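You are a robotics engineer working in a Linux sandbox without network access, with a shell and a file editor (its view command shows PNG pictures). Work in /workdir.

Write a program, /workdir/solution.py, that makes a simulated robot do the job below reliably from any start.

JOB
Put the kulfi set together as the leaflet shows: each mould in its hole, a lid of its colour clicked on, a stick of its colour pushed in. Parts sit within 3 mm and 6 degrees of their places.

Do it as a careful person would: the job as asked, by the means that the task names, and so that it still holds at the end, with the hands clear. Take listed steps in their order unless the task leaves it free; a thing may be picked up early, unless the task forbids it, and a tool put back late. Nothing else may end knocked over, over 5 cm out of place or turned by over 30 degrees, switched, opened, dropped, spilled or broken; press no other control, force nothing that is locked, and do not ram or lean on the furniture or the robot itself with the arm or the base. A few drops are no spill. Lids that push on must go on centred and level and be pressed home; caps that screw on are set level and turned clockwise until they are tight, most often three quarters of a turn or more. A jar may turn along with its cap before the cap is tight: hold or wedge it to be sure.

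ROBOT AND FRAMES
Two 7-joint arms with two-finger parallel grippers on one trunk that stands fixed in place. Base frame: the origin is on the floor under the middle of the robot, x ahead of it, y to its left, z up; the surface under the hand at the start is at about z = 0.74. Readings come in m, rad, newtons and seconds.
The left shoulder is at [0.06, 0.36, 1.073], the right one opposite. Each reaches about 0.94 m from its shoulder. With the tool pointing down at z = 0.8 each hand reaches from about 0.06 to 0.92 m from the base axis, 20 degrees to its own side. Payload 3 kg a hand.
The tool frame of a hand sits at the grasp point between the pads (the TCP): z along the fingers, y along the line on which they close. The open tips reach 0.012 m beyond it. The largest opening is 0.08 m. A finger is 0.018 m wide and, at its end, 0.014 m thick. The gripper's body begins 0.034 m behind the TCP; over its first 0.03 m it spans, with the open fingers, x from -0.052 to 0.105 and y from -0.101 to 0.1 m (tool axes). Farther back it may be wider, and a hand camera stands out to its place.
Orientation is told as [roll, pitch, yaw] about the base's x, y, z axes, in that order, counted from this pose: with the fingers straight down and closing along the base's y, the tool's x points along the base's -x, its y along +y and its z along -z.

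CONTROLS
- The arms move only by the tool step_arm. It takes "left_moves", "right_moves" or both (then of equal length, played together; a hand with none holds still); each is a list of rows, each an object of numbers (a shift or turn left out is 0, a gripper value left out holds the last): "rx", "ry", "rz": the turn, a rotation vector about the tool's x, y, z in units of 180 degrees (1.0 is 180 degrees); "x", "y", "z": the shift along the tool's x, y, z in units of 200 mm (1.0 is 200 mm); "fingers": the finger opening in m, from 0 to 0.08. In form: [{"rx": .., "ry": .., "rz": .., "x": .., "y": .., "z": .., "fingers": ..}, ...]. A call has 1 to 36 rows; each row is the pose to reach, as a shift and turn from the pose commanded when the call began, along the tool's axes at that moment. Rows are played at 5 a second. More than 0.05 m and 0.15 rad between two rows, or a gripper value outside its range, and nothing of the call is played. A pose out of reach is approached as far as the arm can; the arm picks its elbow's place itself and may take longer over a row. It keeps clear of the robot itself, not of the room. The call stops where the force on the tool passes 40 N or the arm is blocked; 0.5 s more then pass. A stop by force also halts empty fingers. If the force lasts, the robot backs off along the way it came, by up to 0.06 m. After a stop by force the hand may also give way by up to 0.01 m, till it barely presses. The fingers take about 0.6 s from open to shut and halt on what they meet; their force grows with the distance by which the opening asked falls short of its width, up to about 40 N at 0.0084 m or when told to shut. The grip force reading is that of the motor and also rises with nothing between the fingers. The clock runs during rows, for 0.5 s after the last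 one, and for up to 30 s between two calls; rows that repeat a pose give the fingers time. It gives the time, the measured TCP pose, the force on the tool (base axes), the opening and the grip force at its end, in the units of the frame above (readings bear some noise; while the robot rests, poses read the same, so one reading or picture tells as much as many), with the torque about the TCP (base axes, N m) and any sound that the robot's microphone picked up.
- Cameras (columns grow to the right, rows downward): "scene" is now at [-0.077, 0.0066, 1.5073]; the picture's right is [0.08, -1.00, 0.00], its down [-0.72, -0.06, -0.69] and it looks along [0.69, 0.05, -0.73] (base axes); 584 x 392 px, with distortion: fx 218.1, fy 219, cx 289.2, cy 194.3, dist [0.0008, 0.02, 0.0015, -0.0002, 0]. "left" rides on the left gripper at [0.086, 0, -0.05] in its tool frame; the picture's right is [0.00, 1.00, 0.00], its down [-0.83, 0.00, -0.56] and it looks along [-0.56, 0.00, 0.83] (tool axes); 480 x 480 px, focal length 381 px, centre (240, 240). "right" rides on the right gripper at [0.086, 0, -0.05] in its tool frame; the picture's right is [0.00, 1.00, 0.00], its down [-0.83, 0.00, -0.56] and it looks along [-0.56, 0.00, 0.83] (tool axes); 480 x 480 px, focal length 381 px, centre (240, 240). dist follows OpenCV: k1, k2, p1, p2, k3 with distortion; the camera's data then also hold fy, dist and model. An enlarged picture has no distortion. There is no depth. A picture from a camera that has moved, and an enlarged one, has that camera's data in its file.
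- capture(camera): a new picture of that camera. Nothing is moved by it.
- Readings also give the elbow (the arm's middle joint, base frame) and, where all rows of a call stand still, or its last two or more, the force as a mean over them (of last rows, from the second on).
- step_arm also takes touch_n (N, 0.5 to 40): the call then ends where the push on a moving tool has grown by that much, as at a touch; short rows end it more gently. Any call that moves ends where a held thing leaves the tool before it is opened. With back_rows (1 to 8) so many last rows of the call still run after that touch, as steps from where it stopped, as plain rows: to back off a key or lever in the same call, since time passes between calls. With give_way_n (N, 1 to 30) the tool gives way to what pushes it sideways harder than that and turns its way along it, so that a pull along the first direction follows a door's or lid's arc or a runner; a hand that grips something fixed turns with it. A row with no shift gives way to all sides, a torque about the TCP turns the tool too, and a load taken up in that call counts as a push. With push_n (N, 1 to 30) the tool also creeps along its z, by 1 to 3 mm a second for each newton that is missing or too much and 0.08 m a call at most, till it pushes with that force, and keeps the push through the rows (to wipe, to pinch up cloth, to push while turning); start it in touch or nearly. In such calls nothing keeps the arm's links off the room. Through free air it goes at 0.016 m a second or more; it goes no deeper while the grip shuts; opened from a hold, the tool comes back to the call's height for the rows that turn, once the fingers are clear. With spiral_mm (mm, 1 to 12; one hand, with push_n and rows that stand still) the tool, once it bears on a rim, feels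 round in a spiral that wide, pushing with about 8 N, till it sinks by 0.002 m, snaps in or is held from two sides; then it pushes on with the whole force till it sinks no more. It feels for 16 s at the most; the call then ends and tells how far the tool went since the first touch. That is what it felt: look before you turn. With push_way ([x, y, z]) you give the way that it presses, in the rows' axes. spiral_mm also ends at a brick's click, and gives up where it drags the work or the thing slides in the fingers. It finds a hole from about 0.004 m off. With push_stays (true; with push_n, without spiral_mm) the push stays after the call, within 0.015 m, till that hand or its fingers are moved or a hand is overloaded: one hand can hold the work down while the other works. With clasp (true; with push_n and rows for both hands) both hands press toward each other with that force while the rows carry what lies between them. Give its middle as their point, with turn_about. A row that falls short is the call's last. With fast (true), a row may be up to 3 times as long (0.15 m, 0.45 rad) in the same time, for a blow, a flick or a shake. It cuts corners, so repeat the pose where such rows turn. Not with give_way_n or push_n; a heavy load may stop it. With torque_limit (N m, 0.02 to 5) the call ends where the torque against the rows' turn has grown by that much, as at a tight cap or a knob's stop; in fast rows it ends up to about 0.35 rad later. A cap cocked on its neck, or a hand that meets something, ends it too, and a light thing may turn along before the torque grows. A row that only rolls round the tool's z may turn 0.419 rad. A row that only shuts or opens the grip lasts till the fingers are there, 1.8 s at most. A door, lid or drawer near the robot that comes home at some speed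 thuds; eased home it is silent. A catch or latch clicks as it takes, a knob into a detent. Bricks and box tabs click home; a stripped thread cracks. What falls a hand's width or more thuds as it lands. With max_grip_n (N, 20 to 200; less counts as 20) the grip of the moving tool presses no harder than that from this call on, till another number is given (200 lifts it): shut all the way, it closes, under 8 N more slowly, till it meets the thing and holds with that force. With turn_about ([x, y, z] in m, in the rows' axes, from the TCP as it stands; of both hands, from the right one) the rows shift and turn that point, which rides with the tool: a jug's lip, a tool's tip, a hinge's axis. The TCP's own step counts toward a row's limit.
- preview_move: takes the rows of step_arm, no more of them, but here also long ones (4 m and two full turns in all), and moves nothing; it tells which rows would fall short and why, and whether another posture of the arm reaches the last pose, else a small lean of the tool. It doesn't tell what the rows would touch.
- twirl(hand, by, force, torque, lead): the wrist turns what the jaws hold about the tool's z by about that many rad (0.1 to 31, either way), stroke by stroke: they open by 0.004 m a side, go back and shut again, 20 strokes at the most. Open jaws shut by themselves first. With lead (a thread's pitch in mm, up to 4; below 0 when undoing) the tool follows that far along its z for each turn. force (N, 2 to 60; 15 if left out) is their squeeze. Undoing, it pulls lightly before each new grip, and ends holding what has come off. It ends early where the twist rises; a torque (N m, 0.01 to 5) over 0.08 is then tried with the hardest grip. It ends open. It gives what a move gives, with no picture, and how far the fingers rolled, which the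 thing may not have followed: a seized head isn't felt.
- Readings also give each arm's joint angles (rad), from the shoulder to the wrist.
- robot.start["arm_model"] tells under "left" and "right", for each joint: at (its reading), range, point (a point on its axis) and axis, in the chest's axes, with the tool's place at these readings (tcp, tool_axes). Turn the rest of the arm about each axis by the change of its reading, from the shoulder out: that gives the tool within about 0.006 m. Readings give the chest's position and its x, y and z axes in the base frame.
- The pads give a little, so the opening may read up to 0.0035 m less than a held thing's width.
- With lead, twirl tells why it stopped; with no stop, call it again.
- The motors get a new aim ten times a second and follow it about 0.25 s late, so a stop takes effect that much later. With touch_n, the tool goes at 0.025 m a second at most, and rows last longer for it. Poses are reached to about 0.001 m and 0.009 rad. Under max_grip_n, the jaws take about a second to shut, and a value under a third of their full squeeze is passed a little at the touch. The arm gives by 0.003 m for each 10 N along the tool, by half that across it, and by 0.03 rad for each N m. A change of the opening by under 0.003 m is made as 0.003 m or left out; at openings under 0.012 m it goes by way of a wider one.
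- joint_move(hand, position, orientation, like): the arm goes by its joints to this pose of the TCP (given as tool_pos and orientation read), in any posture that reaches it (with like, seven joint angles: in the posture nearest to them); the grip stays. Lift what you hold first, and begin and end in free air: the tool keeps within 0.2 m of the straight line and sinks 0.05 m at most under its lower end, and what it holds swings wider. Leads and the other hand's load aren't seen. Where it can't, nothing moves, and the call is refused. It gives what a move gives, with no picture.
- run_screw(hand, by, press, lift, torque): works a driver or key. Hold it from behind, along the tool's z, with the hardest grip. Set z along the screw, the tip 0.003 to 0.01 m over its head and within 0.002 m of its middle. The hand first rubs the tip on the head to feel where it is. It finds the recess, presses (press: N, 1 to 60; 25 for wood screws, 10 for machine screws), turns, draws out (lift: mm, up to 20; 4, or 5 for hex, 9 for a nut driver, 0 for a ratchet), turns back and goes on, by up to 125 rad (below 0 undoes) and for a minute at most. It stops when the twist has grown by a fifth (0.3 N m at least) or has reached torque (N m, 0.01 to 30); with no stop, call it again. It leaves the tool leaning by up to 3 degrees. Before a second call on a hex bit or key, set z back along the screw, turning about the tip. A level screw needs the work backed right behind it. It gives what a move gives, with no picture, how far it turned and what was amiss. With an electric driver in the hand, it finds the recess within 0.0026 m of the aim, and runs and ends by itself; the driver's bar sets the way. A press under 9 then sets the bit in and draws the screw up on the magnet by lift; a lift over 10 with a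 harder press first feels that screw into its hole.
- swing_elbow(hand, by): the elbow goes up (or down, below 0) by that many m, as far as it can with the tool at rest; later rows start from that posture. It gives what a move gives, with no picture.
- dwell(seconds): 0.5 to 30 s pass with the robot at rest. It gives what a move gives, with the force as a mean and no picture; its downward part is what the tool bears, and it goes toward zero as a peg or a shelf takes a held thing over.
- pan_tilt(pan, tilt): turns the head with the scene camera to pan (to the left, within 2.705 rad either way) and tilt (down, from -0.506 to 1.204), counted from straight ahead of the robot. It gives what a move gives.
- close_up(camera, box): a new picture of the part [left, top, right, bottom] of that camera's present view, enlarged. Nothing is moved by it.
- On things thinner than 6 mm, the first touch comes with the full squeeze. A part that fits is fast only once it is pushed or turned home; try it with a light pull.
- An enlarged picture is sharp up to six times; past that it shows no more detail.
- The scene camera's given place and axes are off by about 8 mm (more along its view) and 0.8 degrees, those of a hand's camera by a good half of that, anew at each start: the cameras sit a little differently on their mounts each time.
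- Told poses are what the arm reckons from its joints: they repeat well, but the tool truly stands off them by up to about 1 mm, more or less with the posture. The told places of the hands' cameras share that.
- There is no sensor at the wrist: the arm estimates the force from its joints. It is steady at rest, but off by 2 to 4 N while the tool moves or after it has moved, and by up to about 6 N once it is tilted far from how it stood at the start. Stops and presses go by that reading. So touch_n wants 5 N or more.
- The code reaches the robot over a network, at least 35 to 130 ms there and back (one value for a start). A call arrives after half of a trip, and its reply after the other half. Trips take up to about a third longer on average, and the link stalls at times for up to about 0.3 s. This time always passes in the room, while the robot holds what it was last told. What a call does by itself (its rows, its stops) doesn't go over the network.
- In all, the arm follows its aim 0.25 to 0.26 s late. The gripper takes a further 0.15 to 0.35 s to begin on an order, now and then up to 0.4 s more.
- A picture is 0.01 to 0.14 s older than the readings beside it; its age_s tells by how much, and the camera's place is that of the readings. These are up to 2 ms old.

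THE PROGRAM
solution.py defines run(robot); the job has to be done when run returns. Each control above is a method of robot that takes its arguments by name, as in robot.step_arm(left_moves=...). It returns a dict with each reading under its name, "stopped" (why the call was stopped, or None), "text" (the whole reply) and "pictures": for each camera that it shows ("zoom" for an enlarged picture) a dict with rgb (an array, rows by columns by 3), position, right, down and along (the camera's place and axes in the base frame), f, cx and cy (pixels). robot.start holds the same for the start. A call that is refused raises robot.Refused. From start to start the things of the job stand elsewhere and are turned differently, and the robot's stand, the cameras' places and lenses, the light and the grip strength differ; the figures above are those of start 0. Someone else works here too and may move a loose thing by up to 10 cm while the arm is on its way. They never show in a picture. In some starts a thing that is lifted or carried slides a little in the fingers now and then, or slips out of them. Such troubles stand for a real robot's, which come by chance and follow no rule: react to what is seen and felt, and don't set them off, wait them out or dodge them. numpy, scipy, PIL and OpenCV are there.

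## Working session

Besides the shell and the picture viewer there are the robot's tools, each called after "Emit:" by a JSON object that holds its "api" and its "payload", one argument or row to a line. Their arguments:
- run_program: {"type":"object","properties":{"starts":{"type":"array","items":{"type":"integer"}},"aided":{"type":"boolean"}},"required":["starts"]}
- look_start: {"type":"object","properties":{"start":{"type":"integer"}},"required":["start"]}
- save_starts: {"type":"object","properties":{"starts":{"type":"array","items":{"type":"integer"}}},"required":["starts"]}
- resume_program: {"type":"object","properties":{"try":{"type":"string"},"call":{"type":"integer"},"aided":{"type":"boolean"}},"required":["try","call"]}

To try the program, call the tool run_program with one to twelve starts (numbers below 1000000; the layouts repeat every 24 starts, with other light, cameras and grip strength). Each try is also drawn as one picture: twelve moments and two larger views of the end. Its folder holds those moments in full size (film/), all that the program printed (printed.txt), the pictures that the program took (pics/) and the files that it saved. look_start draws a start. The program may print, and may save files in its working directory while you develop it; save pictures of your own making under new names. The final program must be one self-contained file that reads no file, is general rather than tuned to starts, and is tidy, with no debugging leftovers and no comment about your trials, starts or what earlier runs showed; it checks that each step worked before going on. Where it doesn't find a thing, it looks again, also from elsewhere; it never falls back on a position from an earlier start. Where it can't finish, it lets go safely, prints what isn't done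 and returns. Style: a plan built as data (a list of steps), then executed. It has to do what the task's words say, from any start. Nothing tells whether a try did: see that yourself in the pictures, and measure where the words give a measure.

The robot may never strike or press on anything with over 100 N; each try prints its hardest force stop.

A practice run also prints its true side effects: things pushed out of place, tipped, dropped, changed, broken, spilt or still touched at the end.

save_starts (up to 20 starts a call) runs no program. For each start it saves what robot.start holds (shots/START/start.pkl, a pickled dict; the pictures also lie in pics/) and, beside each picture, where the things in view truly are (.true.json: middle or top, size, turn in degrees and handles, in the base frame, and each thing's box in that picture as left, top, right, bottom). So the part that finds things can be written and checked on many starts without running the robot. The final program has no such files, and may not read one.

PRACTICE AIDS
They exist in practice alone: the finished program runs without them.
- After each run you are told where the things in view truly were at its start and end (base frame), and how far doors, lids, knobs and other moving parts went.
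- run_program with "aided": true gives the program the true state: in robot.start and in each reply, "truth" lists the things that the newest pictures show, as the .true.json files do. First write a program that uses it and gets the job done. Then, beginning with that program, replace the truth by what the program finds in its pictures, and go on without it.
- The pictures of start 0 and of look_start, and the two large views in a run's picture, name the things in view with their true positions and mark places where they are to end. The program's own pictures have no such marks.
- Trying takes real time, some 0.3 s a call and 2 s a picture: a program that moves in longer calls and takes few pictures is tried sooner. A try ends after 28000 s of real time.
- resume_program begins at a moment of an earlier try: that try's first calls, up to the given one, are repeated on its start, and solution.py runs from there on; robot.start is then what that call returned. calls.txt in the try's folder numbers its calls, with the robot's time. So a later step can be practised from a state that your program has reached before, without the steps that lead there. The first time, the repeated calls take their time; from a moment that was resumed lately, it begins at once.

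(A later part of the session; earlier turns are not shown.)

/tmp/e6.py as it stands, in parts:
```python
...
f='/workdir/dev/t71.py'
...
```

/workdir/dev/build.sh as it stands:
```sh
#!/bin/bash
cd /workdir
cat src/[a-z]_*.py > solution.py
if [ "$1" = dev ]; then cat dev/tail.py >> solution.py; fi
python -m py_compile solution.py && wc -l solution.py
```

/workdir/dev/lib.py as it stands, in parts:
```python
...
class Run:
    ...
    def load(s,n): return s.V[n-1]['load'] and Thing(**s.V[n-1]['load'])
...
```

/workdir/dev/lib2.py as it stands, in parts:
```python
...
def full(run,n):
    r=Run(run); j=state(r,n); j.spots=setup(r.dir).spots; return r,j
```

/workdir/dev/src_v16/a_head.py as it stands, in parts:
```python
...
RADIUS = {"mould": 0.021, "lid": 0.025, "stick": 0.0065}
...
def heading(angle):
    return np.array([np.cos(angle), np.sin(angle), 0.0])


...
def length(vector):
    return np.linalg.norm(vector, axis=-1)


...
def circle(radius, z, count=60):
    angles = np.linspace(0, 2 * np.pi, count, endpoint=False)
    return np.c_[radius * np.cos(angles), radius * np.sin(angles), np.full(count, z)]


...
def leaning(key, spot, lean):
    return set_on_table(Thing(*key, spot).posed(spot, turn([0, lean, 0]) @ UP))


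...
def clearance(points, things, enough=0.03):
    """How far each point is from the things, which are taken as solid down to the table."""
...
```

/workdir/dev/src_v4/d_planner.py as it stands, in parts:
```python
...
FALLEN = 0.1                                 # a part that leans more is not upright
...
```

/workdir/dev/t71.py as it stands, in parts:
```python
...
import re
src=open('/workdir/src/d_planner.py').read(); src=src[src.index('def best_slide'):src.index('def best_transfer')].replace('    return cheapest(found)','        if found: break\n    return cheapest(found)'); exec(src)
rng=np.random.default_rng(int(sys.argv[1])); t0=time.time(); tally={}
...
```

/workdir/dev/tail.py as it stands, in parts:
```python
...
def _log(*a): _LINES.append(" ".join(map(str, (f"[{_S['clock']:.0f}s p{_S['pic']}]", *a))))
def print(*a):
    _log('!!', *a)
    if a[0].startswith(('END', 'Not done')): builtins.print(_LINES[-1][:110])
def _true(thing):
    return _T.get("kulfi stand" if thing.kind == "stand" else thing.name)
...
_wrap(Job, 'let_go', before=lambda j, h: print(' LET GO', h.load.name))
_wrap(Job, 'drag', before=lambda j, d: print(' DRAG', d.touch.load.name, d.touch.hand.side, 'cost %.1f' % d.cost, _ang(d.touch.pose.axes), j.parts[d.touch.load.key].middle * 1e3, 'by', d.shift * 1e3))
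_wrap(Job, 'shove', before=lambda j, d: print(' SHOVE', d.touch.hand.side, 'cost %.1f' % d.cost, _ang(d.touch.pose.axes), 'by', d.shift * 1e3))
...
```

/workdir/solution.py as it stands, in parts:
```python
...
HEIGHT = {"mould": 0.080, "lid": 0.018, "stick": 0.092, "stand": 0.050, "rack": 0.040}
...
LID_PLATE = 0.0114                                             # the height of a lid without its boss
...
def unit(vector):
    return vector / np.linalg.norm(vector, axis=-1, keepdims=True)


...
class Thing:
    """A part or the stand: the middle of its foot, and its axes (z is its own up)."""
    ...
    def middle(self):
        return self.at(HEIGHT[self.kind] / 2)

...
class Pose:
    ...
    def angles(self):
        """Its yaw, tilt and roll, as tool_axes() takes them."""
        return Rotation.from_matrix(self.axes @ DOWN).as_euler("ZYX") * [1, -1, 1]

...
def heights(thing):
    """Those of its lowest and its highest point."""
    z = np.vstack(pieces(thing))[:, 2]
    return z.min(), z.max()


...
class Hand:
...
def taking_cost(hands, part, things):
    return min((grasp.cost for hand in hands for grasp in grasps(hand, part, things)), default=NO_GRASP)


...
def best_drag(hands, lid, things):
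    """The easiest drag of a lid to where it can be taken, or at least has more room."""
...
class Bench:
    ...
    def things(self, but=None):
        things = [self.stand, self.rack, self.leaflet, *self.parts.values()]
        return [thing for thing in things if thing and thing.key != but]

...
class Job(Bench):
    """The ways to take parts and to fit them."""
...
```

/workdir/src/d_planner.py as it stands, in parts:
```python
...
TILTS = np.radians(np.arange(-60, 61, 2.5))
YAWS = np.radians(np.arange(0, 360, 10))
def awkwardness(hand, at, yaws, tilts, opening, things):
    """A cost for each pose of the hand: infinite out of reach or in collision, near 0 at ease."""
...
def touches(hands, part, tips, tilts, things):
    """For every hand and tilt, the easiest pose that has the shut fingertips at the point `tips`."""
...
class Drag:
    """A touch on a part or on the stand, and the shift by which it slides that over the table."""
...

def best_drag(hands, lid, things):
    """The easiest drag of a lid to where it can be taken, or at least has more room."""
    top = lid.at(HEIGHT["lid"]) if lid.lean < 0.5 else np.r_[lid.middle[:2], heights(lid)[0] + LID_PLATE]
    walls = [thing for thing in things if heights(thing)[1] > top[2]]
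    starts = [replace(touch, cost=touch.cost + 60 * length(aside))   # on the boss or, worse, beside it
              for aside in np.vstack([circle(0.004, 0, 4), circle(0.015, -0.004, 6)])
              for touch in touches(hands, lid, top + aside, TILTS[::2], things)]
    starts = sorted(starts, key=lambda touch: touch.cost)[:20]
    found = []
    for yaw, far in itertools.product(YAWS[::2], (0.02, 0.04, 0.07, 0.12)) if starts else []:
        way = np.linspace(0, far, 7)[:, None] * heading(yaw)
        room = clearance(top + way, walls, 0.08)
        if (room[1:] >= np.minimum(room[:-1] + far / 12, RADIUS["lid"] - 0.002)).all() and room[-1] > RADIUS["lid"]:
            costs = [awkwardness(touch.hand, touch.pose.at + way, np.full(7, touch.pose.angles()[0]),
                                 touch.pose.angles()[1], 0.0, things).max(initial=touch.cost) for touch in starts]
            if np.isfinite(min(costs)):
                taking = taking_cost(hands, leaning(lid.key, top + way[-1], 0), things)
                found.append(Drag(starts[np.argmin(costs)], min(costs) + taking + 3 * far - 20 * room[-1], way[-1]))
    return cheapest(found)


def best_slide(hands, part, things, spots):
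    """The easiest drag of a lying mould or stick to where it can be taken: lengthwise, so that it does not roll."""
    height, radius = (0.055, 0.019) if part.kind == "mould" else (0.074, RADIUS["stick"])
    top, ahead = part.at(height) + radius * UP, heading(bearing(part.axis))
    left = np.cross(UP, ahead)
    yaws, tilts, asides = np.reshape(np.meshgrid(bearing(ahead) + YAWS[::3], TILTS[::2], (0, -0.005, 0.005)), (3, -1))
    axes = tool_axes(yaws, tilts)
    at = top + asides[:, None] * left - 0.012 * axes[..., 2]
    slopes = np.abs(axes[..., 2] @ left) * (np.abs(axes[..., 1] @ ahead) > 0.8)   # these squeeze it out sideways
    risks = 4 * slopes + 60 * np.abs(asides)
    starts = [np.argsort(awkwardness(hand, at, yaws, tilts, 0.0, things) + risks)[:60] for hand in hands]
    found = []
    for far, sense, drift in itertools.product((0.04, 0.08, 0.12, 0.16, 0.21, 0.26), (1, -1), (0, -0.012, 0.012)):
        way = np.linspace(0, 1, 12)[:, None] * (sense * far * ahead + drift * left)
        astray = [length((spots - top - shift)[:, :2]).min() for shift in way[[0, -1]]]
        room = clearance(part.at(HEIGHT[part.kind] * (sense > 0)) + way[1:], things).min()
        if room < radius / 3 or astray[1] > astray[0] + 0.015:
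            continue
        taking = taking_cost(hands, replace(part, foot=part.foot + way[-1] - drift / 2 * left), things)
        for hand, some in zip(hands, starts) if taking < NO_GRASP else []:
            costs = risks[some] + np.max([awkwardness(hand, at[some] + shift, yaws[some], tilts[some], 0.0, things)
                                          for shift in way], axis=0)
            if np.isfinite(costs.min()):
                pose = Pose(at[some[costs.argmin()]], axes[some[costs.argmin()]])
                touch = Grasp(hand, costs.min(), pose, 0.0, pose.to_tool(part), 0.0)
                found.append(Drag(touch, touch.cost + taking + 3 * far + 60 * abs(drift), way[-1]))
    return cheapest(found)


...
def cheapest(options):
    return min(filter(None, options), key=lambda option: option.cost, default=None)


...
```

View /workdir/pics/push275.png

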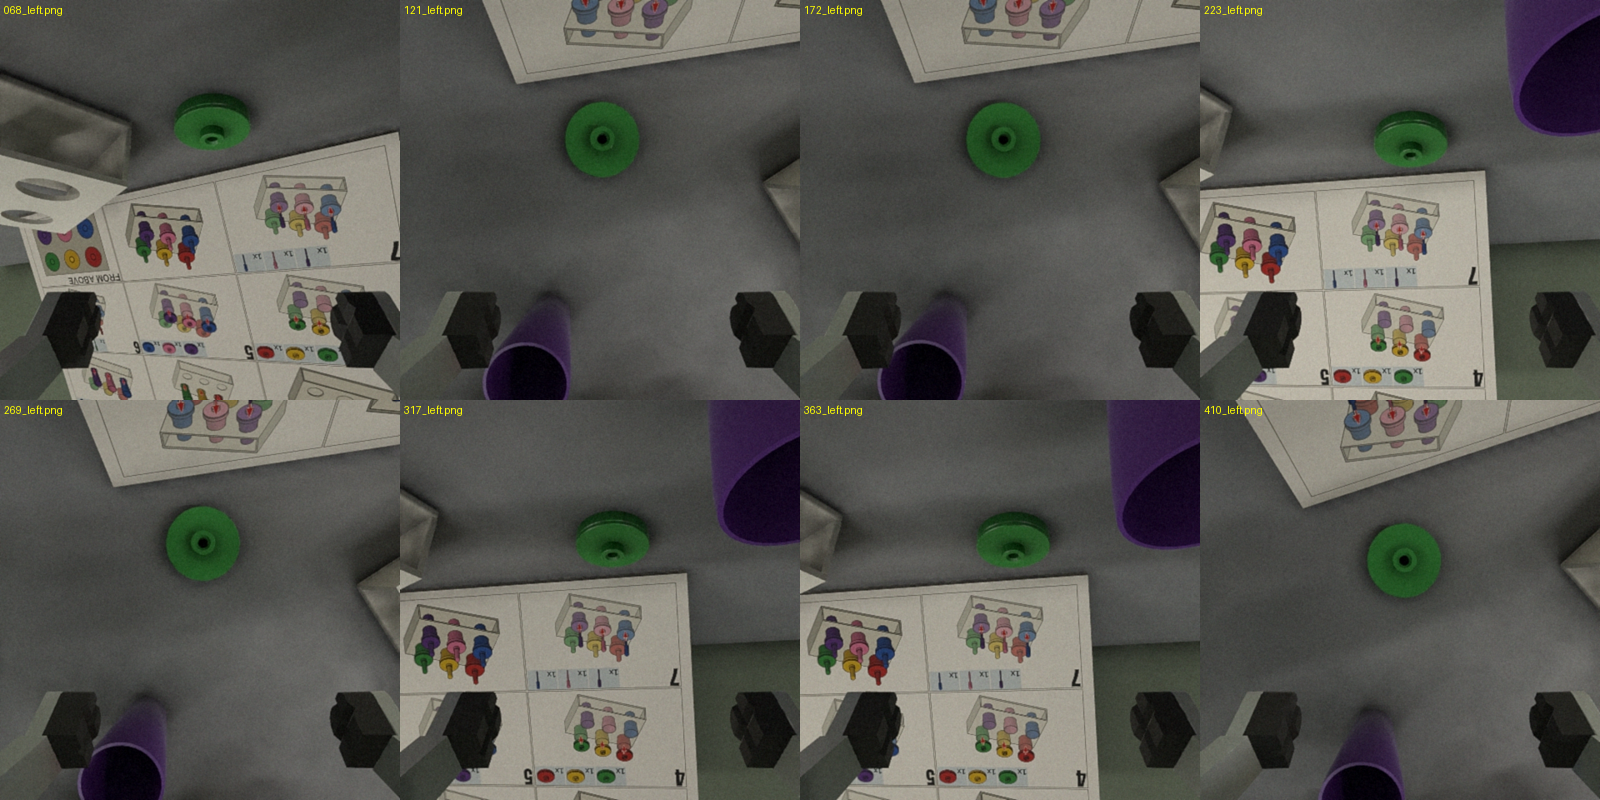

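```bash
cd /workdir && dev/build.sh dev && cat >> solution.py <<'EOF'

ATTEMPTS = 3
_mp = make_plan
def make_plan(colours):
    return _mp(colours)[:1]
_drag = Job.drag
def _drag2(j, d):
    part = j.parts[d.touch.load.key]
    pickle.dump(dict(things=[vars(t) for t in j.things()], setbacks=[[vars(p) for p in h.setbacks] for h in j.hands], spots=j.spots), open('drag%d.pkl' % _S['pic'], 'wb'))
    tips = d.touch.pose.at + d.touch.pose.axes @ [0.009 * np.sign(round(d.touch.pose.angles()[1], 2)), 0, 0.012]
    _log('  tips rel', (tips - part.foot) * 1e3, 'true', _true(part) and np.array(_true(part)['centre']) * 1e3)
    _drag(j, d)
Job.drag = _drag2
EOF
```

```text
2171 solution.py
```

Emit:
{"api": "resume_program", "payload": {
  "try": "076_start275",
  "call": 61,
  "aided": true
}}

```text
start 275: the program ran to its end; ended at 454 s after 152 calls; force stops 0; side effects: none; picture: runs/077_start275/film.png
truly, at the start (base frame, m): kulfi stand middle [0.803, -0.051, 0.765], turned 24.0 degrees; red mould middle [0.636, 0.276, 0.78], turned -92.0 degrees; red stick middle [0.605, 0.049, 0.791], turned -87.0 degrees; yellow mould middle [0.72, 0.212, 0.78], turned -124.0 degrees; yellow stick middle [0.598, 0.184, 0.791], turned -87.0 degrees; green mould middle [0.912, 0.355, 0.78], turned 117.0 degrees; green stick middle [0.608, 0.004, 0.791], turned -87.0 degrees; blue mould middle [0.717, 0.314, 0.78], turned -88.0 degrees; blue stick middle [0.603, 0.094, 0.791], turned -87.0 degrees; pink mould middle [0.688, 0.128, 0.78], turned -130.0 degrees; pink stick middle [0.61, -0.041, 0.791], turned -87.0 degrees; purple mould middle [0.807, 0.22, 0.78], turned 32.0 degrees; purple stick middle [0.601, 0.139, 0.791], turned -87.0 degrees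; red lid middle [0.606, -0.397, 0.749], turned 50.0 degrees; yellow lid middle [0.692, -0.375, 0.749], turned 50.0 degrees; green lid middle [0.899, 0.103, 0.749], turned 79.0 degrees
truly, at the end (base frame, m): kulfi stand middle [0.803, -0.051, 0.765], turned 23.0 degrees; red mould middle [0.636, 0.276, 0.78], turned -92.0 degrees; red stick middle [0.605, 0.049, 0.791], turned -87.0 degrees; yellow mould middle [0.72, 0.212, 0.78], turned -124.0 degrees; yellow stick middle [0.598, 0.184, 0.791], turned -87.0 degrees; green mould middle [0.912, 0.355, 0.78], turned 117.0 degrees; green stick middle [0.608, 0.004, 0.791], turned -87.0 degrees; blue mould middle [0.717, 0.314, 0.78], turned -88.0 degrees; blue stick middle [0.603, 0.094, 0.791], turned -87.0 degrees; pink mould middle [0.688, 0.128, 0.78], turned -130.0 degrees; pink stick middle [0.61, -0.041, 0.791], turned -87.0 degrees; purple mould middle [0.807, 0.22, 0.78], turned 32.0 degrees; purple stick middle [0.601, 0.139, 0.791], turned -87.0 degrees; red lid middle [0.606, -0.397, 0.749], turned 50.0 degrees; yellow lid middle [0.692, -0.375, 0.749], turned 50.0 degrees; green lid middle [0.923, 0.159, 0.749], turned 82.0 degrees
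[454s p59] !! END cpu 50 home 0
```

```bash
cd /workdir && cp dev/solution_v16.py solution.py && cut -c1-220 runs/077*/log.txt | grep -v "LEARNT\|unwind" | head -70; ls runs/077*/*.pkl
```

```text
[217s p24] FIND ALL
[217s p24]    found; weak [('wood rack', 0.66)] missing [] home 0
[217s p24]    sup [0.97, 0.66, 0.0, 0.97, 0.94, 0.97, 0.96, 0.91, 0.98, 0.95, 0.94, 0.96, 0.96, 0.93, 0.92, 0.92, 0.88, 0.82, 0.91, 0.87, 0.88]
[217s p24] STAND [802.6 -52.3 740. ] -157 shift [-75.  30.   0.] twist 60 []
[217s p24]   tips rel [-15.  -0.  14.] true [923. 161. 749.]
[217s p24] !!  DRAG green lid left cost 5.5 yaw 170 tilt -30 [924.7 161.9 749. ] by [-20.   0.   0.]
[237s p25]    sight green lid sup 0.94 shift [-0.7  1.6  0.6] err[1.  2.5 0.6]
[246s p25]    stop touch 7.0 heard None z 0.7695 F [-0.1, -0.7, 2.5] gap 0.0
[250s p25] !! draw the stand into reach: the green lid had to be pushed
[292s p37] FIND ALL
[314s p41] !! SEARCH ('lid', 'green') ('sup 0.97 lean 0', array([924.4, 162. , 748.6]), 'err[ 1.4  2.  -0.4]', 0)
[314s p41]    found; weak [('wood rack', 0.7)] missing [] home 0
[314s p41] STAND [802.9 -51.5 740. ] -157 shift [-75.  30.   0.] twist 60 []
[314s p41]   tips rel [-15.   -0.1  14. ] true [923. 160. 749.]
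[314s p41] !!  DRAG green lid left cost 6.2 yaw 170 tilt -30 [924.4 162.  748.6] by [-18.8  -6.8   0. ]
[335s p42]    sight green lid sup 0.94 shift [-0.5  0.6  0.9] err[0.9 2.6 0.5]
[345s p42]    stop touch 7.0 heard None z 0.7693 F [1.0, -0.6, 1.8] gap 0.0
[349s p42] !! draw the stand into reach: the green lid had to be pushed
[392s p54] FIND ALL
[413s p58] !! SEARCH ('lid', 'green') ('sup 0.95 lean 0', array([925.5, 161.1, 748.8]), 'err[ 1.5  2.1 -0.2]', 0)
[413s p58]    found; weak [('wood rack', 0.66)] missing [] home 0
[413s p58] STAND [802.5 -52.8 740. ] -157 shift [-75.  30.   0.] twist 60 []
[413s p58]   tips rel [-15.  -0.  14.] true [924. 159. 749.]
[413s p58] !!  DRAG green lid left cost 7.0 yaw 170 tilt -30 [925.5 161.1 748.8] by [-18.8  -6.8   0. ]
[433s p59]    sight green lid sup 0.94 shift [-0.5  0.4  0.9] err[1.  2.5 0.6]
[443s p59]    stop touch 7.0 heard None z 0.7688 F [1.6, -0.6, 1.6] gap 0.0
[447s p59] !! draw the stand into reach: the green lid had to be pushed
[454s p59] !! The kulfi set is put together.
[454s p59] !! END cpu 50 home 0
runs/077_start275/drag24.pkl
runs/077_start275/drag41.pkl
runs/077_start275/drag58.pkl
runs/077_start275/things.pkl
runs/077_start275/views.pkl
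```

```bash
cd /workdir && cat > dev/drag275.py <<'EOF'
import pickle, sys, glob, numpy as np, importlib.util, time
spec = importlib.util.spec_from_file_location('sol', sys.argv[1]); S = importlib.util.module_from_spec(spec); sys.modules['sol'] = S; spec.loader.exec_module(S)
np.set_printoptions(precision=1, suppress=True)
class R: start = pickle.load(open(sorted(glob.glob('shots/*/start.pkl'))[0], 'rb'))
hands = [S.Hand(R, 'left'), S.Hand(R, 'right')]
d = pickle.load(open('runs/077_start275/drag24.pkl', 'rb'))
things = [S.Thing(**t) for t in d['things']]
lid = next(t for t in things if t.key == ('lid', 'green')); rest = [t for t in things if t is not lid]
if len(sys.argv) > 2:
    for under in (0.0018, 0.0026):
        S.UNDER_TIPS = under
        print('under', under)
        for x in np.arange(0.93, 0.84, -0.01):
            print('%.2f' % x, ' '.join('%4.1f' % S.taking_cost(hands, S.replace(lid, foot=np.array([x, y, 0.74])), rest) for y in np.arange(0.08, 0.24, 0.02)))
for at in ([0.899, 0.103], [0.9005, 0.105], [0.9247, 0.1619]):
    l = S.replace(lid, foot=np.r_[at, 0.74]); t = time.time()
    g = S.best_drag(hands, l, rest)
    yaw, tilt, _ = g.touch.pose.angles()
    tips = g.touch.pose.at + g.touch.pose.axes @ [0.009 * np.sign(round(tilt, 2)), 0, 0.012]
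    print(at, 'cost %.1f' % g.cost, 'yaw %.0f tilt %.0f' % tuple(np.degrees([yaw, tilt])), 'tips', (tips - l.foot) * 1e3, 'by', g.shift * 1e3, 'taking %.1f' % S.taking_cost(hands, S.replace(l, foot=l.foot + g.shift), rest), '%.0fs' % (time.time() - t))
EOF
python dev/drag275.py solution.py map
```

```text
under 0.0018
0.93  8.0  8.0  8.0  8.0  8.0  8.0  8.0  8.0
0.92  8.0  8.0  8.0  8.0  8.0  8.0  4.7  8.0
0.91  8.0  8.0  8.0  8.0  3.7  8.0  3.9  8.0
0.90  8.0  8.0  8.0  3.4  2.9  3.2  3.4  8.0
0.89  8.0  8.0  3.1  2.5  2.3  2.4  8.0  8.0
0.88  8.0  2.9  2.2  2.0  1.9  8.0  8.0  8.0
0.87  3.8  2.2  1.5  1.9  2.6  8.0  8.0  8.0
0.86  2.6  1.5  1.4  1.7  8.0  8.0  8.0  8.0
0.85  1.5  1.2  1.1  2.0  8.0  8.0  8.0  8.0
0.84  1.0  0.7  1.4  1.5  2.4  8.0  8.0  8.0
under 0.0026
0.93  8.0  8.0  8.0  8.0  8.0  8.0  8.0  8.0
0.92  8.0  8.0  8.0  8.0  8.0  8.0  4.7  8.0
0.91  8.0  8.0  8.0  8.0  3.6  8.0  3.7  8.0
0.90  8.0  8.0  8.0  3.4  2.8  3.1  3.2  8.0
0.89  8.0  8.0  3.1  2.5  2.1  2.4  8.0  8.0
0.88  8.0  2.8  2.2  2.0  1.8  8.0  8.0  8.0
0.87  3.8  2.1  1.4  1.7  2.6  8.0  8.0  8.0
0.86  2.6  1.4  1.3  1.7  8.0  8.0  8.0  8.0
0.85  1.3  1.1  1.1  1.9  8.0  8.0  8.0  8.0
0.84  1.0  0.7  1.4  1.5  2.4  8.0  8.0  8.0
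[0.899, 0.103] cost 3.1 yaw -30 tilt 35 tips [-4. -0. 18.] by [-30.6  25.7   0. ] taking 1.1 10s
[0.9005, 0.105] cost 2.9 yaw -30 tilt 35 tips [-4. -0. 18.] by [-30.6  25.7   0. ] taking 1.0 8s
[0.9247, 0.1619] cost 5.5 yaw 170 tilt -30 tips [-15.  -0.  14.] by [-20.   0.   0.] taking 3.5 4s
```

```bash
cd /workdir && python - <<'EOF'
p='src/d_planner.py'
s=open(p).read()
a=s[s.index('    starts = [replace(touch, cost=touch.cost + 60 * length(aside))'):s.index('def best_slide')]
b='''    starts = [(replace(touch, cost=touch.cost + 60 * length(aside)), aside)   # on the boss or, worse, beside it
              for aside in np.vstack([circle(0.004, 0, 4), circle(0.015, -0.004, 6)])
              for touch in touches(hands, lid, top + aside, TILTS[::2], things)]
    found = []
    for yaw in YAWS[::2] if starts else []:
        ahead = heading(yaw)   # tips that are ahead of the boss tend to slide off it
        some = [replace(touch, cost=touch.cost + 200 * max(0, aside @ ahead)) for touch, aside in starts]
        some = sorted(some, key=lambda touch: touch.cost)[:20]
        for far in (0.02, 0.04, 0.07, 0.12):
            way = np.linspace(0, far, 7)[:, None] * ahead
            room = clearance(top + way, walls, 0.08)
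            if (room[1:] < np.minimum(room[:-1] + far / 12, RADIUS["lid"] - 0.002)).any() or room[-1] <= RADIUS["lid"]:
                continue
            costs = [awkwardness(touch.hand, touch.pose.at + way, np.full(7, touch.pose.angles()[0]),
                                 touch.pose.angles()[1], 0.0, things).max(initial=touch.cost) for touch in some]
            if np.isfinite(min(costs)):
                taking = taking_cost(hands, leaning(lid.key, top + way[-1], 0), things)
                found.append(Drag(some[np.argmin(costs)], min(costs) + taking + 3 * far - 20 * room[-1], way[-1]))
    return cheapest(found)


'''
s=s.replace(a,b)
open(p,'w').write(s)
EOF
cat src/[a-z]_*.py > /tmp/try17.py && python dev/drag275.py /tmp/try17.py
```

```text
[0.899, 0.103] cost 3.7 yaw -30 tilt 35 tips [ 0.  4. 18.] by [-30.6  25.7   0. ] taking 1.1 10s
[0.9005, 0.105] cost 3.5 yaw -30 tilt 35 tips [-4. -0. 18.] by [-30.6  25.7   0. ] taking 1.0 8s
[0.9247, 0.1619] cost 8.4 yaw 170 tilt -30 tips [-15.  -0.  14.] by [-18.8  -6.8   0. ] taking 3.5 4s
```

```bash
cd /workdir && cat >> dev/drag275.py <<'EOF'
if len(sys.argv) > 3 or True:
    l = S.replace(lid, foot=np.r_[0.9247, 0.1619, 0.74]); top = l.at(0.018)
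    for aside in np.vstack([S.circle(0.004, 0, 4), S.circle(0.015, -0.004, 6)]):
        ts = S.touches(hands, l, top + aside, S.TILTS[::2], rest)
        print(aside * 1e3, ['%s %.1f y%.0f t%.0f' % (t.hand.side[0], t.cost, *np.degrees(t.pose.angles()[:2])) for t in sorted(ts, key=lambda t: t.cost)[:5]])
    print([(t.name, (t.foot * 1e3).round()) for t in rest if np.linalg.norm(t.foot - l.foot) < 0.25])
EOF
python dev/drag275.py /tmp/try17.py | tail -11; python - <<'EOF'
import glob
from PIL import Image, ImageDraw
fs=sorted(f for f in glob.glob('/workdir/runs/076_start275/pics/*.png') if not f.split('/')[-1].startswith('000'))
import json
for i in range(157,170):
    d=json.load(open(fs[i-1][:-4]+'.json')); print(i,fs[i-1].split('/')[-1],d['position'],d['along'])
EOF
```

```text
[4. 0. 0.] []
[0. 4. 0.] []
[-4.  0.  0.] []
[-0. -4.  0.] []
[15.  0. -4.] []
[ 7.5 13.  -4. ] []
[-7.5 13.  -4. ] []
[-15.   0.  -4.] ['l 2.4 y170 t-30', 'l 3.6 y-10 t30']
[ -7.5 -13.   -4. ] []
[  7.5 -13.   -4. ] []
[('white stand', array([803., -52., 740.])), ('yellow mould', array([720., 213., 740.])), ('green mould', array([913., 356., 740.])), ('purple mould', array([808., 221., 740.])), ('pink mould', array([688., 129., 740.]))]
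157 446_left.png [0.7946, 0.2953, 0.948] [0.1951, -0.5289, -0.8259]
158 448_left.png [0.6577, 0.1096, 0.9221] [0.7188, -0.0053, -0.6952]
159 450_left.png [0.7634, 0.056, 0.9382] [0.2812, 0.4911, -0.8244]
160 452_left.png [0.6577, 0.1376, 1.0005] [0.5637, -0.0026, -0.826]
161 456_left.png [0.8879, 0.1481, 0.9582] [-0.0689, 0.0285, -0.9972]
162 459_left.png [0.9461, 0.1278, 0.8738] [-0.0706, 0.025, -0.9972]
163 461_left.png [0.9454, 0.1282, 0.8535] [-0.0705, 0.025, -0.9972]
164 464_left.png [0.9448, 0.1278, 0.9706] [-0.0705, 0.0249, -0.9972]
165 467_left.png [0.5987, 0.5116, 0.9717] [0.0555, -0.0357, -0.9979]
166 473_left.png [0.5379, 0.5433, 0.9594] [0.0474, -0.0222, -0.9987]
167 478_right.png [0.7909, -0.1141, 0.9392] [-0.224, 0.5166, -0.8264]
168 480_right.png [0.7891, -0.1133, 0.8699] [-0.2205, 0.5189, -0.8259]
169 487_right.png [0.7753, -0.0652, 0.9401] [-0.5593, 0.0639, -0.8265]
```

```bash
cd /workdir && python - <<'EOF'
p='src/d_planner.py'
s=open(p).read()
a=s[s.index('    starts = [(replace(touch, cost=touch.cost + 60 * length(aside)), aside)'):s.index('        some = sorted(some, key')]
b='''    asides = [*circle(0.004, 0, 4), *circle(0.015, -0.004, 6)]   # on the boss or, worse, beside it
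    if lid.lean < FALLEN:
        asides += [*circle(0.020, LID_PLATE - HEIGHT["lid"], 6)]   # or, clear of it, on the plate
    starts = [(touch, aside) for aside in asides for touch in touches(hands, lid, top + aside, TILTS[::2], things)]
    found = []
    for yaw in YAWS[::2] if starts else []:
        ahead = heading(yaw)
        some = [replace(touch, cost=touch.cost + (1.8 if length(aside) > 0.018 else   # off the boss's edge they slide
                                                  60 * length(aside) + 200 * max(0, aside @ ahead)))
                for touch, aside in starts]
'''
s=s.replace(a,b)
open(p,'w').write(s)
EOF
cat src/[a-z]_*.py > /tmp/try17.py && python dev/drag275.py /tmp/try17.py | head -3
cat > dev/dragtail.py <<'EOF'

ATTEMPTS = 2
_mp = make_plan
def make_plan(colours):
    return _mp(colours)[:1]
_drag = Job.drag
def _drag2(j, d):
    part = j.parts[d.touch.load.key]
    tips = d.touch.pose.at + d.touch.pose.axes @ [0.009 * np.sign(round(d.touch.pose.angles()[1], 2)), 0, 0.012]
    _log('  tips rel', (tips - part.foot) * 1e3, 'true', _true(part) and np.array(_true(part)['centre']) * 1e3)
    _drag(j, d)
Job.drag = _drag2
EOF
dev/build.sh dev && cat dev/dragtail.py >> solution.py
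```

```text
[0.899, 0.103] cost 3.7 yaw -30 tilt 35 tips [ 0.  4. 18.] by [-30.6  25.7   0. ] taking 1.1 14s
[0.9005, 0.105] cost 3.5 yaw -30 tilt 35 tips [-4. -0. 18.] by [-30.6  25.7   0. ] taking 1.0 12s
[0.9247, 0.1619] cost 6.3 yaw 170 tilt -30 tips [-20.   -0.   11.4] by [-20.   0.   0.] taking 3.5 6s
2178 solution.py
```

Emit:
{"api": "resume_program", "payload": {
  "try": "076_start275",
  "call": 61,
  "aided": true
}}

```text
start 275: the program ran to its end; ended at 371 s after 108 calls; force stops 0; side effects: none; picture: runs/078_start275/film.png
truly, at the start (base frame, m): kulfi stand middle [0.803, -0.051, 0.765], turned 24.0 degrees; red mould middle [0.636, 0.276, 0.78], turned -92.0 degrees; red stick middle [0.605, 0.049, 0.791], turned -87.0 degrees; yellow mould middle [0.72, 0.212, 0.78], turned -124.0 degrees; yellow stick middle [0.598, 0.184, 0.791], turned -87.0 degrees; green mould middle [0.912, 0.355, 0.78], turned 117.0 degrees; green stick middle [0.608, 0.004, 0.791], turned -87.0 degrees; blue mould middle [0.717, 0.314, 0.78], turned -88.0 degrees; blue stick middle [0.603, 0.094, 0.791], turned -87.0 degrees; pink mould middle [0.688, 0.128, 0.78], turned -130.0 degrees; pink stick middle [0.61, -0.041, 0.791], turned -87.0 degrees; purple mould middle [0.807, 0.22, 0.78], turned 32.0 degrees; purple stick middle [0.601, 0.139, 0.791], turned -87.0 degrees; red lid middle [0.606, -0.397, 0.749], turned 50.0 degrees; yellow lid middle [0.692, -0.375, 0.749], turned 50.0 degrees; green lid middle [0.899, 0.103, 0.749], turned 79.0 degrees
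truly, at the end (base frame, m): kulfi stand middle [0.803, -0.051, 0.765], turned 23.0 degrees; red mould middle [0.636, 0.276, 0.78], turned -92.0 degrees; red stick middle [0.605, 0.049, 0.791], turned -87.0 degrees; yellow mould middle [0.72, 0.212, 0.78], turned -124.0 degrees; yellow stick middle [0.598, 0.184, 0.791], turned -87.0 degrees; green mould middle [0.912, 0.355, 0.78], turned 117.0 degrees; green stick middle [0.608, 0.004, 0.791], turned -87.0 degrees; blue mould middle [0.717, 0.314, 0.78], turned -88.0 degrees; blue stick middle [0.603, 0.094, 0.791], turned -87.0 degrees; pink mould middle [0.688, 0.128, 0.78], turned -130.0 degrees; pink stick middle [0.61, -0.041, 0.791], turned -87.0 degrees; purple mould middle [0.807, 0.22, 0.78], turned 32.0 degrees; purple stick middle [0.601, 0.139, 0.791], turned -87.0 degrees; red lid middle [0.606, -0.397, 0.749], turned 50.0 degrees; yellow lid middle [0.692, -0.375, 0.749], turned 50.0 degrees; green lid middle [0.906, 0.158, 0.749], turned 83.0 degrees
[371s p42] !! END cpu 47 home 0
```

```bash
cd /workdir && cut -c1-200 runs/078*/log.txt | grep "DRAG\|tips\|SEARCH\|PICK\|stop\|!!" | head -20
```

```text
[218s p24]   tips rel [-20.   -0.   11.4] true [923. 161. 749.]
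[218s p24] !!  DRAG green lid left cost 6.3 yaw 170 tilt -30 [924.3 162.4 749. ] by [-20.   0.   0.]
[250s p25]    stop touch 7.0 heard None z 0.7667 F [1.5, -1.2, 2.4] gap 0.0
[254s p25] !! draw the stand into reach: the green lid had to be pushed
[317s p41] !! SEARCH ('lid', 'green') ('sup 0.94 lean 0', array([915. , 160.3, 748.7]), 'err[ 1.   2.3 -0.3]', 0)
[317s p41]   tips rel [-3.9 -0.1 18. ] true [914. 158. 749.]
[317s p41] !!  DRAG green lid left cost 5.2 yaw 170 tilt -30 [915.  160.3 748.7] by [-20.   0.   0.]
[358s p42]    stop touch 7.0 heard None z 0.7732 F [1.5, -1.3, 2.4] gap 0.0
[362s p42] !! draw the stand into reach: the green lid had to be pushed
[371s p42] !! The kulfi set is put together.
[371s p42] !! END cpu 47 home 0
```

```bash
cd /workdir && python - <<'EOF'
p='src/d_planner.py'
s=open(p).read()
a=s[s.index('def best_drag'):s.index('        for far in (0.02, 0.04, 0.07, 0.12):')]
b='''# Where the tips bear on a lid: on its boss, beside it, on its plate.  For each, the places from the middle
# of its top, the risk, and what adds to that where the tips go ahead of the boss and tend to slide off it.
BEARINGS = [(circle(0.004, 0, 4), 0.25, 0.8), (circle(0.015, -0.004, 6), 0.9, 3.0),
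            (circle(0.020, LID_PLATE - HEIGHT["lid"], 6), 1.8, 0.0)]


def best_drag(hands, lid, things):
    """The easiest drag of a lid to where it can be taken, or at least has more room."""
    top = lid.at(HEIGHT["lid"]) if lid.lean < 0.5 else np.r_[lid.middle[:2], heights(lid)[0] + LID_PLATE]
    walls = [thing for thing in things if heights(thing)[1] > top[2]]
    starts = [(touch, risk, sliding * unit(aside))
              for places, risk, sliding in (BEARINGS if lid.lean < FALLEN else BEARINGS[:2]) for aside in places
              for touch in touches(hands, lid, top + aside, TILTS[::2], things)]
    found = []
    for ahead in map(heading, YAWS[::2]) if starts else []:
        some = [replace(touch, cost=touch.cost + risk + max(0, sliding @ ahead)) for touch, risk, sliding in starts]
        some = sorted(some, key=lambda touch: touch.cost)[:20]
'''
s=s.replace(a,b)
open(p,'w').write(s)
EOF
dev/build.sh && python dev/drag275.py solution.py | head -3 && grep -n "^BEARINGS" -B3 -A28 solution.py && awk 'length>120' solution.py | wc -l && cp solution.py dev/solution_v17.py && rm -rf dev/src_v17 && cp -r src dev/src_v17
python - <<'EOF'
# a fallen lid still gets a drag
import pickle, sys, glob, numpy as np, importlib.util
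for f in ('dev/solution_v16.py','solution.py'):
    spec = importlib.util.spec_from_file_location('sol', f); S = importlib.util.module_from_spec(spec); sys.modules['sol'] = S; spec.loader.exec_module(S)
    class R: start = pickle.load(open(sorted(glob.glob('shots/*/start.pkl'))[0], 'rb'))
    hands = [S.Hand(R, 'left'), S.Hand(R, 'right')]
    things = [S.Thing(**t) for t in pickle.load(open('runs/077_start275/drag24.pkl', 'rb'))['things']]
    rest = [t for t in things if t.key != ('lid','green')]
    for spot,lean in (([0.895,0.10,0.74],np.pi),([0.66,0.02,0.74],np.pi),([0.66,0.02,0.74],0.0)):
        g = S.best_drag(hands, S.leaning(('lid','green'), np.array(spot), lean), rest)
        print(f, spot, round(lean,1), g and (round(g.cost,2), (g.shift*1e3).round()))
EOF
```

```text
2085 solution.py
[0.899, 0.103] cost 3.7 yaw -30 tilt 35 tips [ 0.  4. 18.] by [-30.6  25.7   0. ] taking 1.1 15s
[0.9005, 0.105] cost 3.6 yaw -30 tilt 35 tips [-4. -0. 18.] by [-30.6  25.7   0. ] taking 1.0 13s
[0.9247, 0.1619] cost 6.3 yaw 170 tilt -30 tips [-20.   -0.   11.4] by [-20.   0.   0.] taking 3.5 6s
1233-
1234-# Where the tips bear on a lid: on its boss, beside it, on its plate.  For each, the places from the middle
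1235-# of its top, the risk, and what adds to that where the tips go ahead of the boss and tend to slide off it.
1236:BEARINGS = [(circle(0.004, 0, 4), 0.25, 0.8), (circle(0.015, -0.004, 6), 0.9, 3.0),
1237-            (circle(0.020, LID_PLATE - HEIGHT["lid"], 6), 1.8, 0.0)]
1238-
1239-
1240-def best_drag(hands, lid, things):
1241-    """The easiest drag of a lid to where it can be taken, or at least has more room."""
1242-    top = lid.at(HEIGHT["lid"]) if lid.lean < 0.5 else np.r_[lid.middle[:2], heights(lid)[0] + LID_PLATE]
1243-    walls = [thing for thing in things if heights(thing)[1] > top[2]]
1244-    starts = [(touch, risk, sliding * unit(aside))
1245-              for places, risk, sliding in (BEARINGS if lid.lean < FALLEN else BEARINGS[:2]) for aside in places
1246-              for touch in touches(hands, lid, top + aside, TILTS[::2], things)]
1247-    found = []
1248-    for ahead in map(heading, YAWS[::2]) if starts else []:
1249-        some = [replace(touch, cost=touch.cost + risk + max(0, sliding @ ahead)) for touch, risk, sliding in starts]
1250-        some = sorted(some, key=lambda touch: touch.cost)[:20]
1251-        for far in (0.02, 0.04, 0.07, 0.12):
1252-            way = np.linspace(0, far, 7)[:, None] * ahead
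1253-            room = clearance(top + way, walls, 0.08)
1254-            if (room[1:] < np.minimum(room[:-1] + far / 12, RADIUS["lid"] - 0.002)).any() or room[-1] <= RADIUS["lid"]:
1255-                continue
1256-            costs = [awkwardness(touch.hand, touch.pose.at + way, np.full(7, touch.pose.angles()[0]),
1257-                                 touch.pose.angles()[1], 0.0, things).max(initial=touch.cost) for touch in some]
1258-            if np.isfinite(min(costs)):
1259-                taking = taking_cost(hands, leaning(lid.key, top + way[-1], 0), things)
1260-                found.append(Drag(some[np.argmin(costs)], min(costs) + taking + 3 * far - 20 * room[-1], way[-1]))
1261-    return cheapest(found)
1262-
1263-
1264-def best_slide(hands, part, things, spots):
0
dev/solution_v16.py [0.895, 0.1, 0.74] 3.1 (np.float64(3.55), array([-38.,  14.,   0.]))
dev/solution_v16.py [0.66, 0.02, 0.74] 3.1 None
dev/solution_v16.py [0.66, 0.02, 0.74] 0.0 None
solution.py [0.895, 0.1, 0.74] 3.1 (np.float64(3.56), array([-38.,  14.,   0.]))
solution.py [0.66, 0.02, 0.74] 3.1 None
solution.py [0.66, 0.02, 0.74] 0.0 None
```

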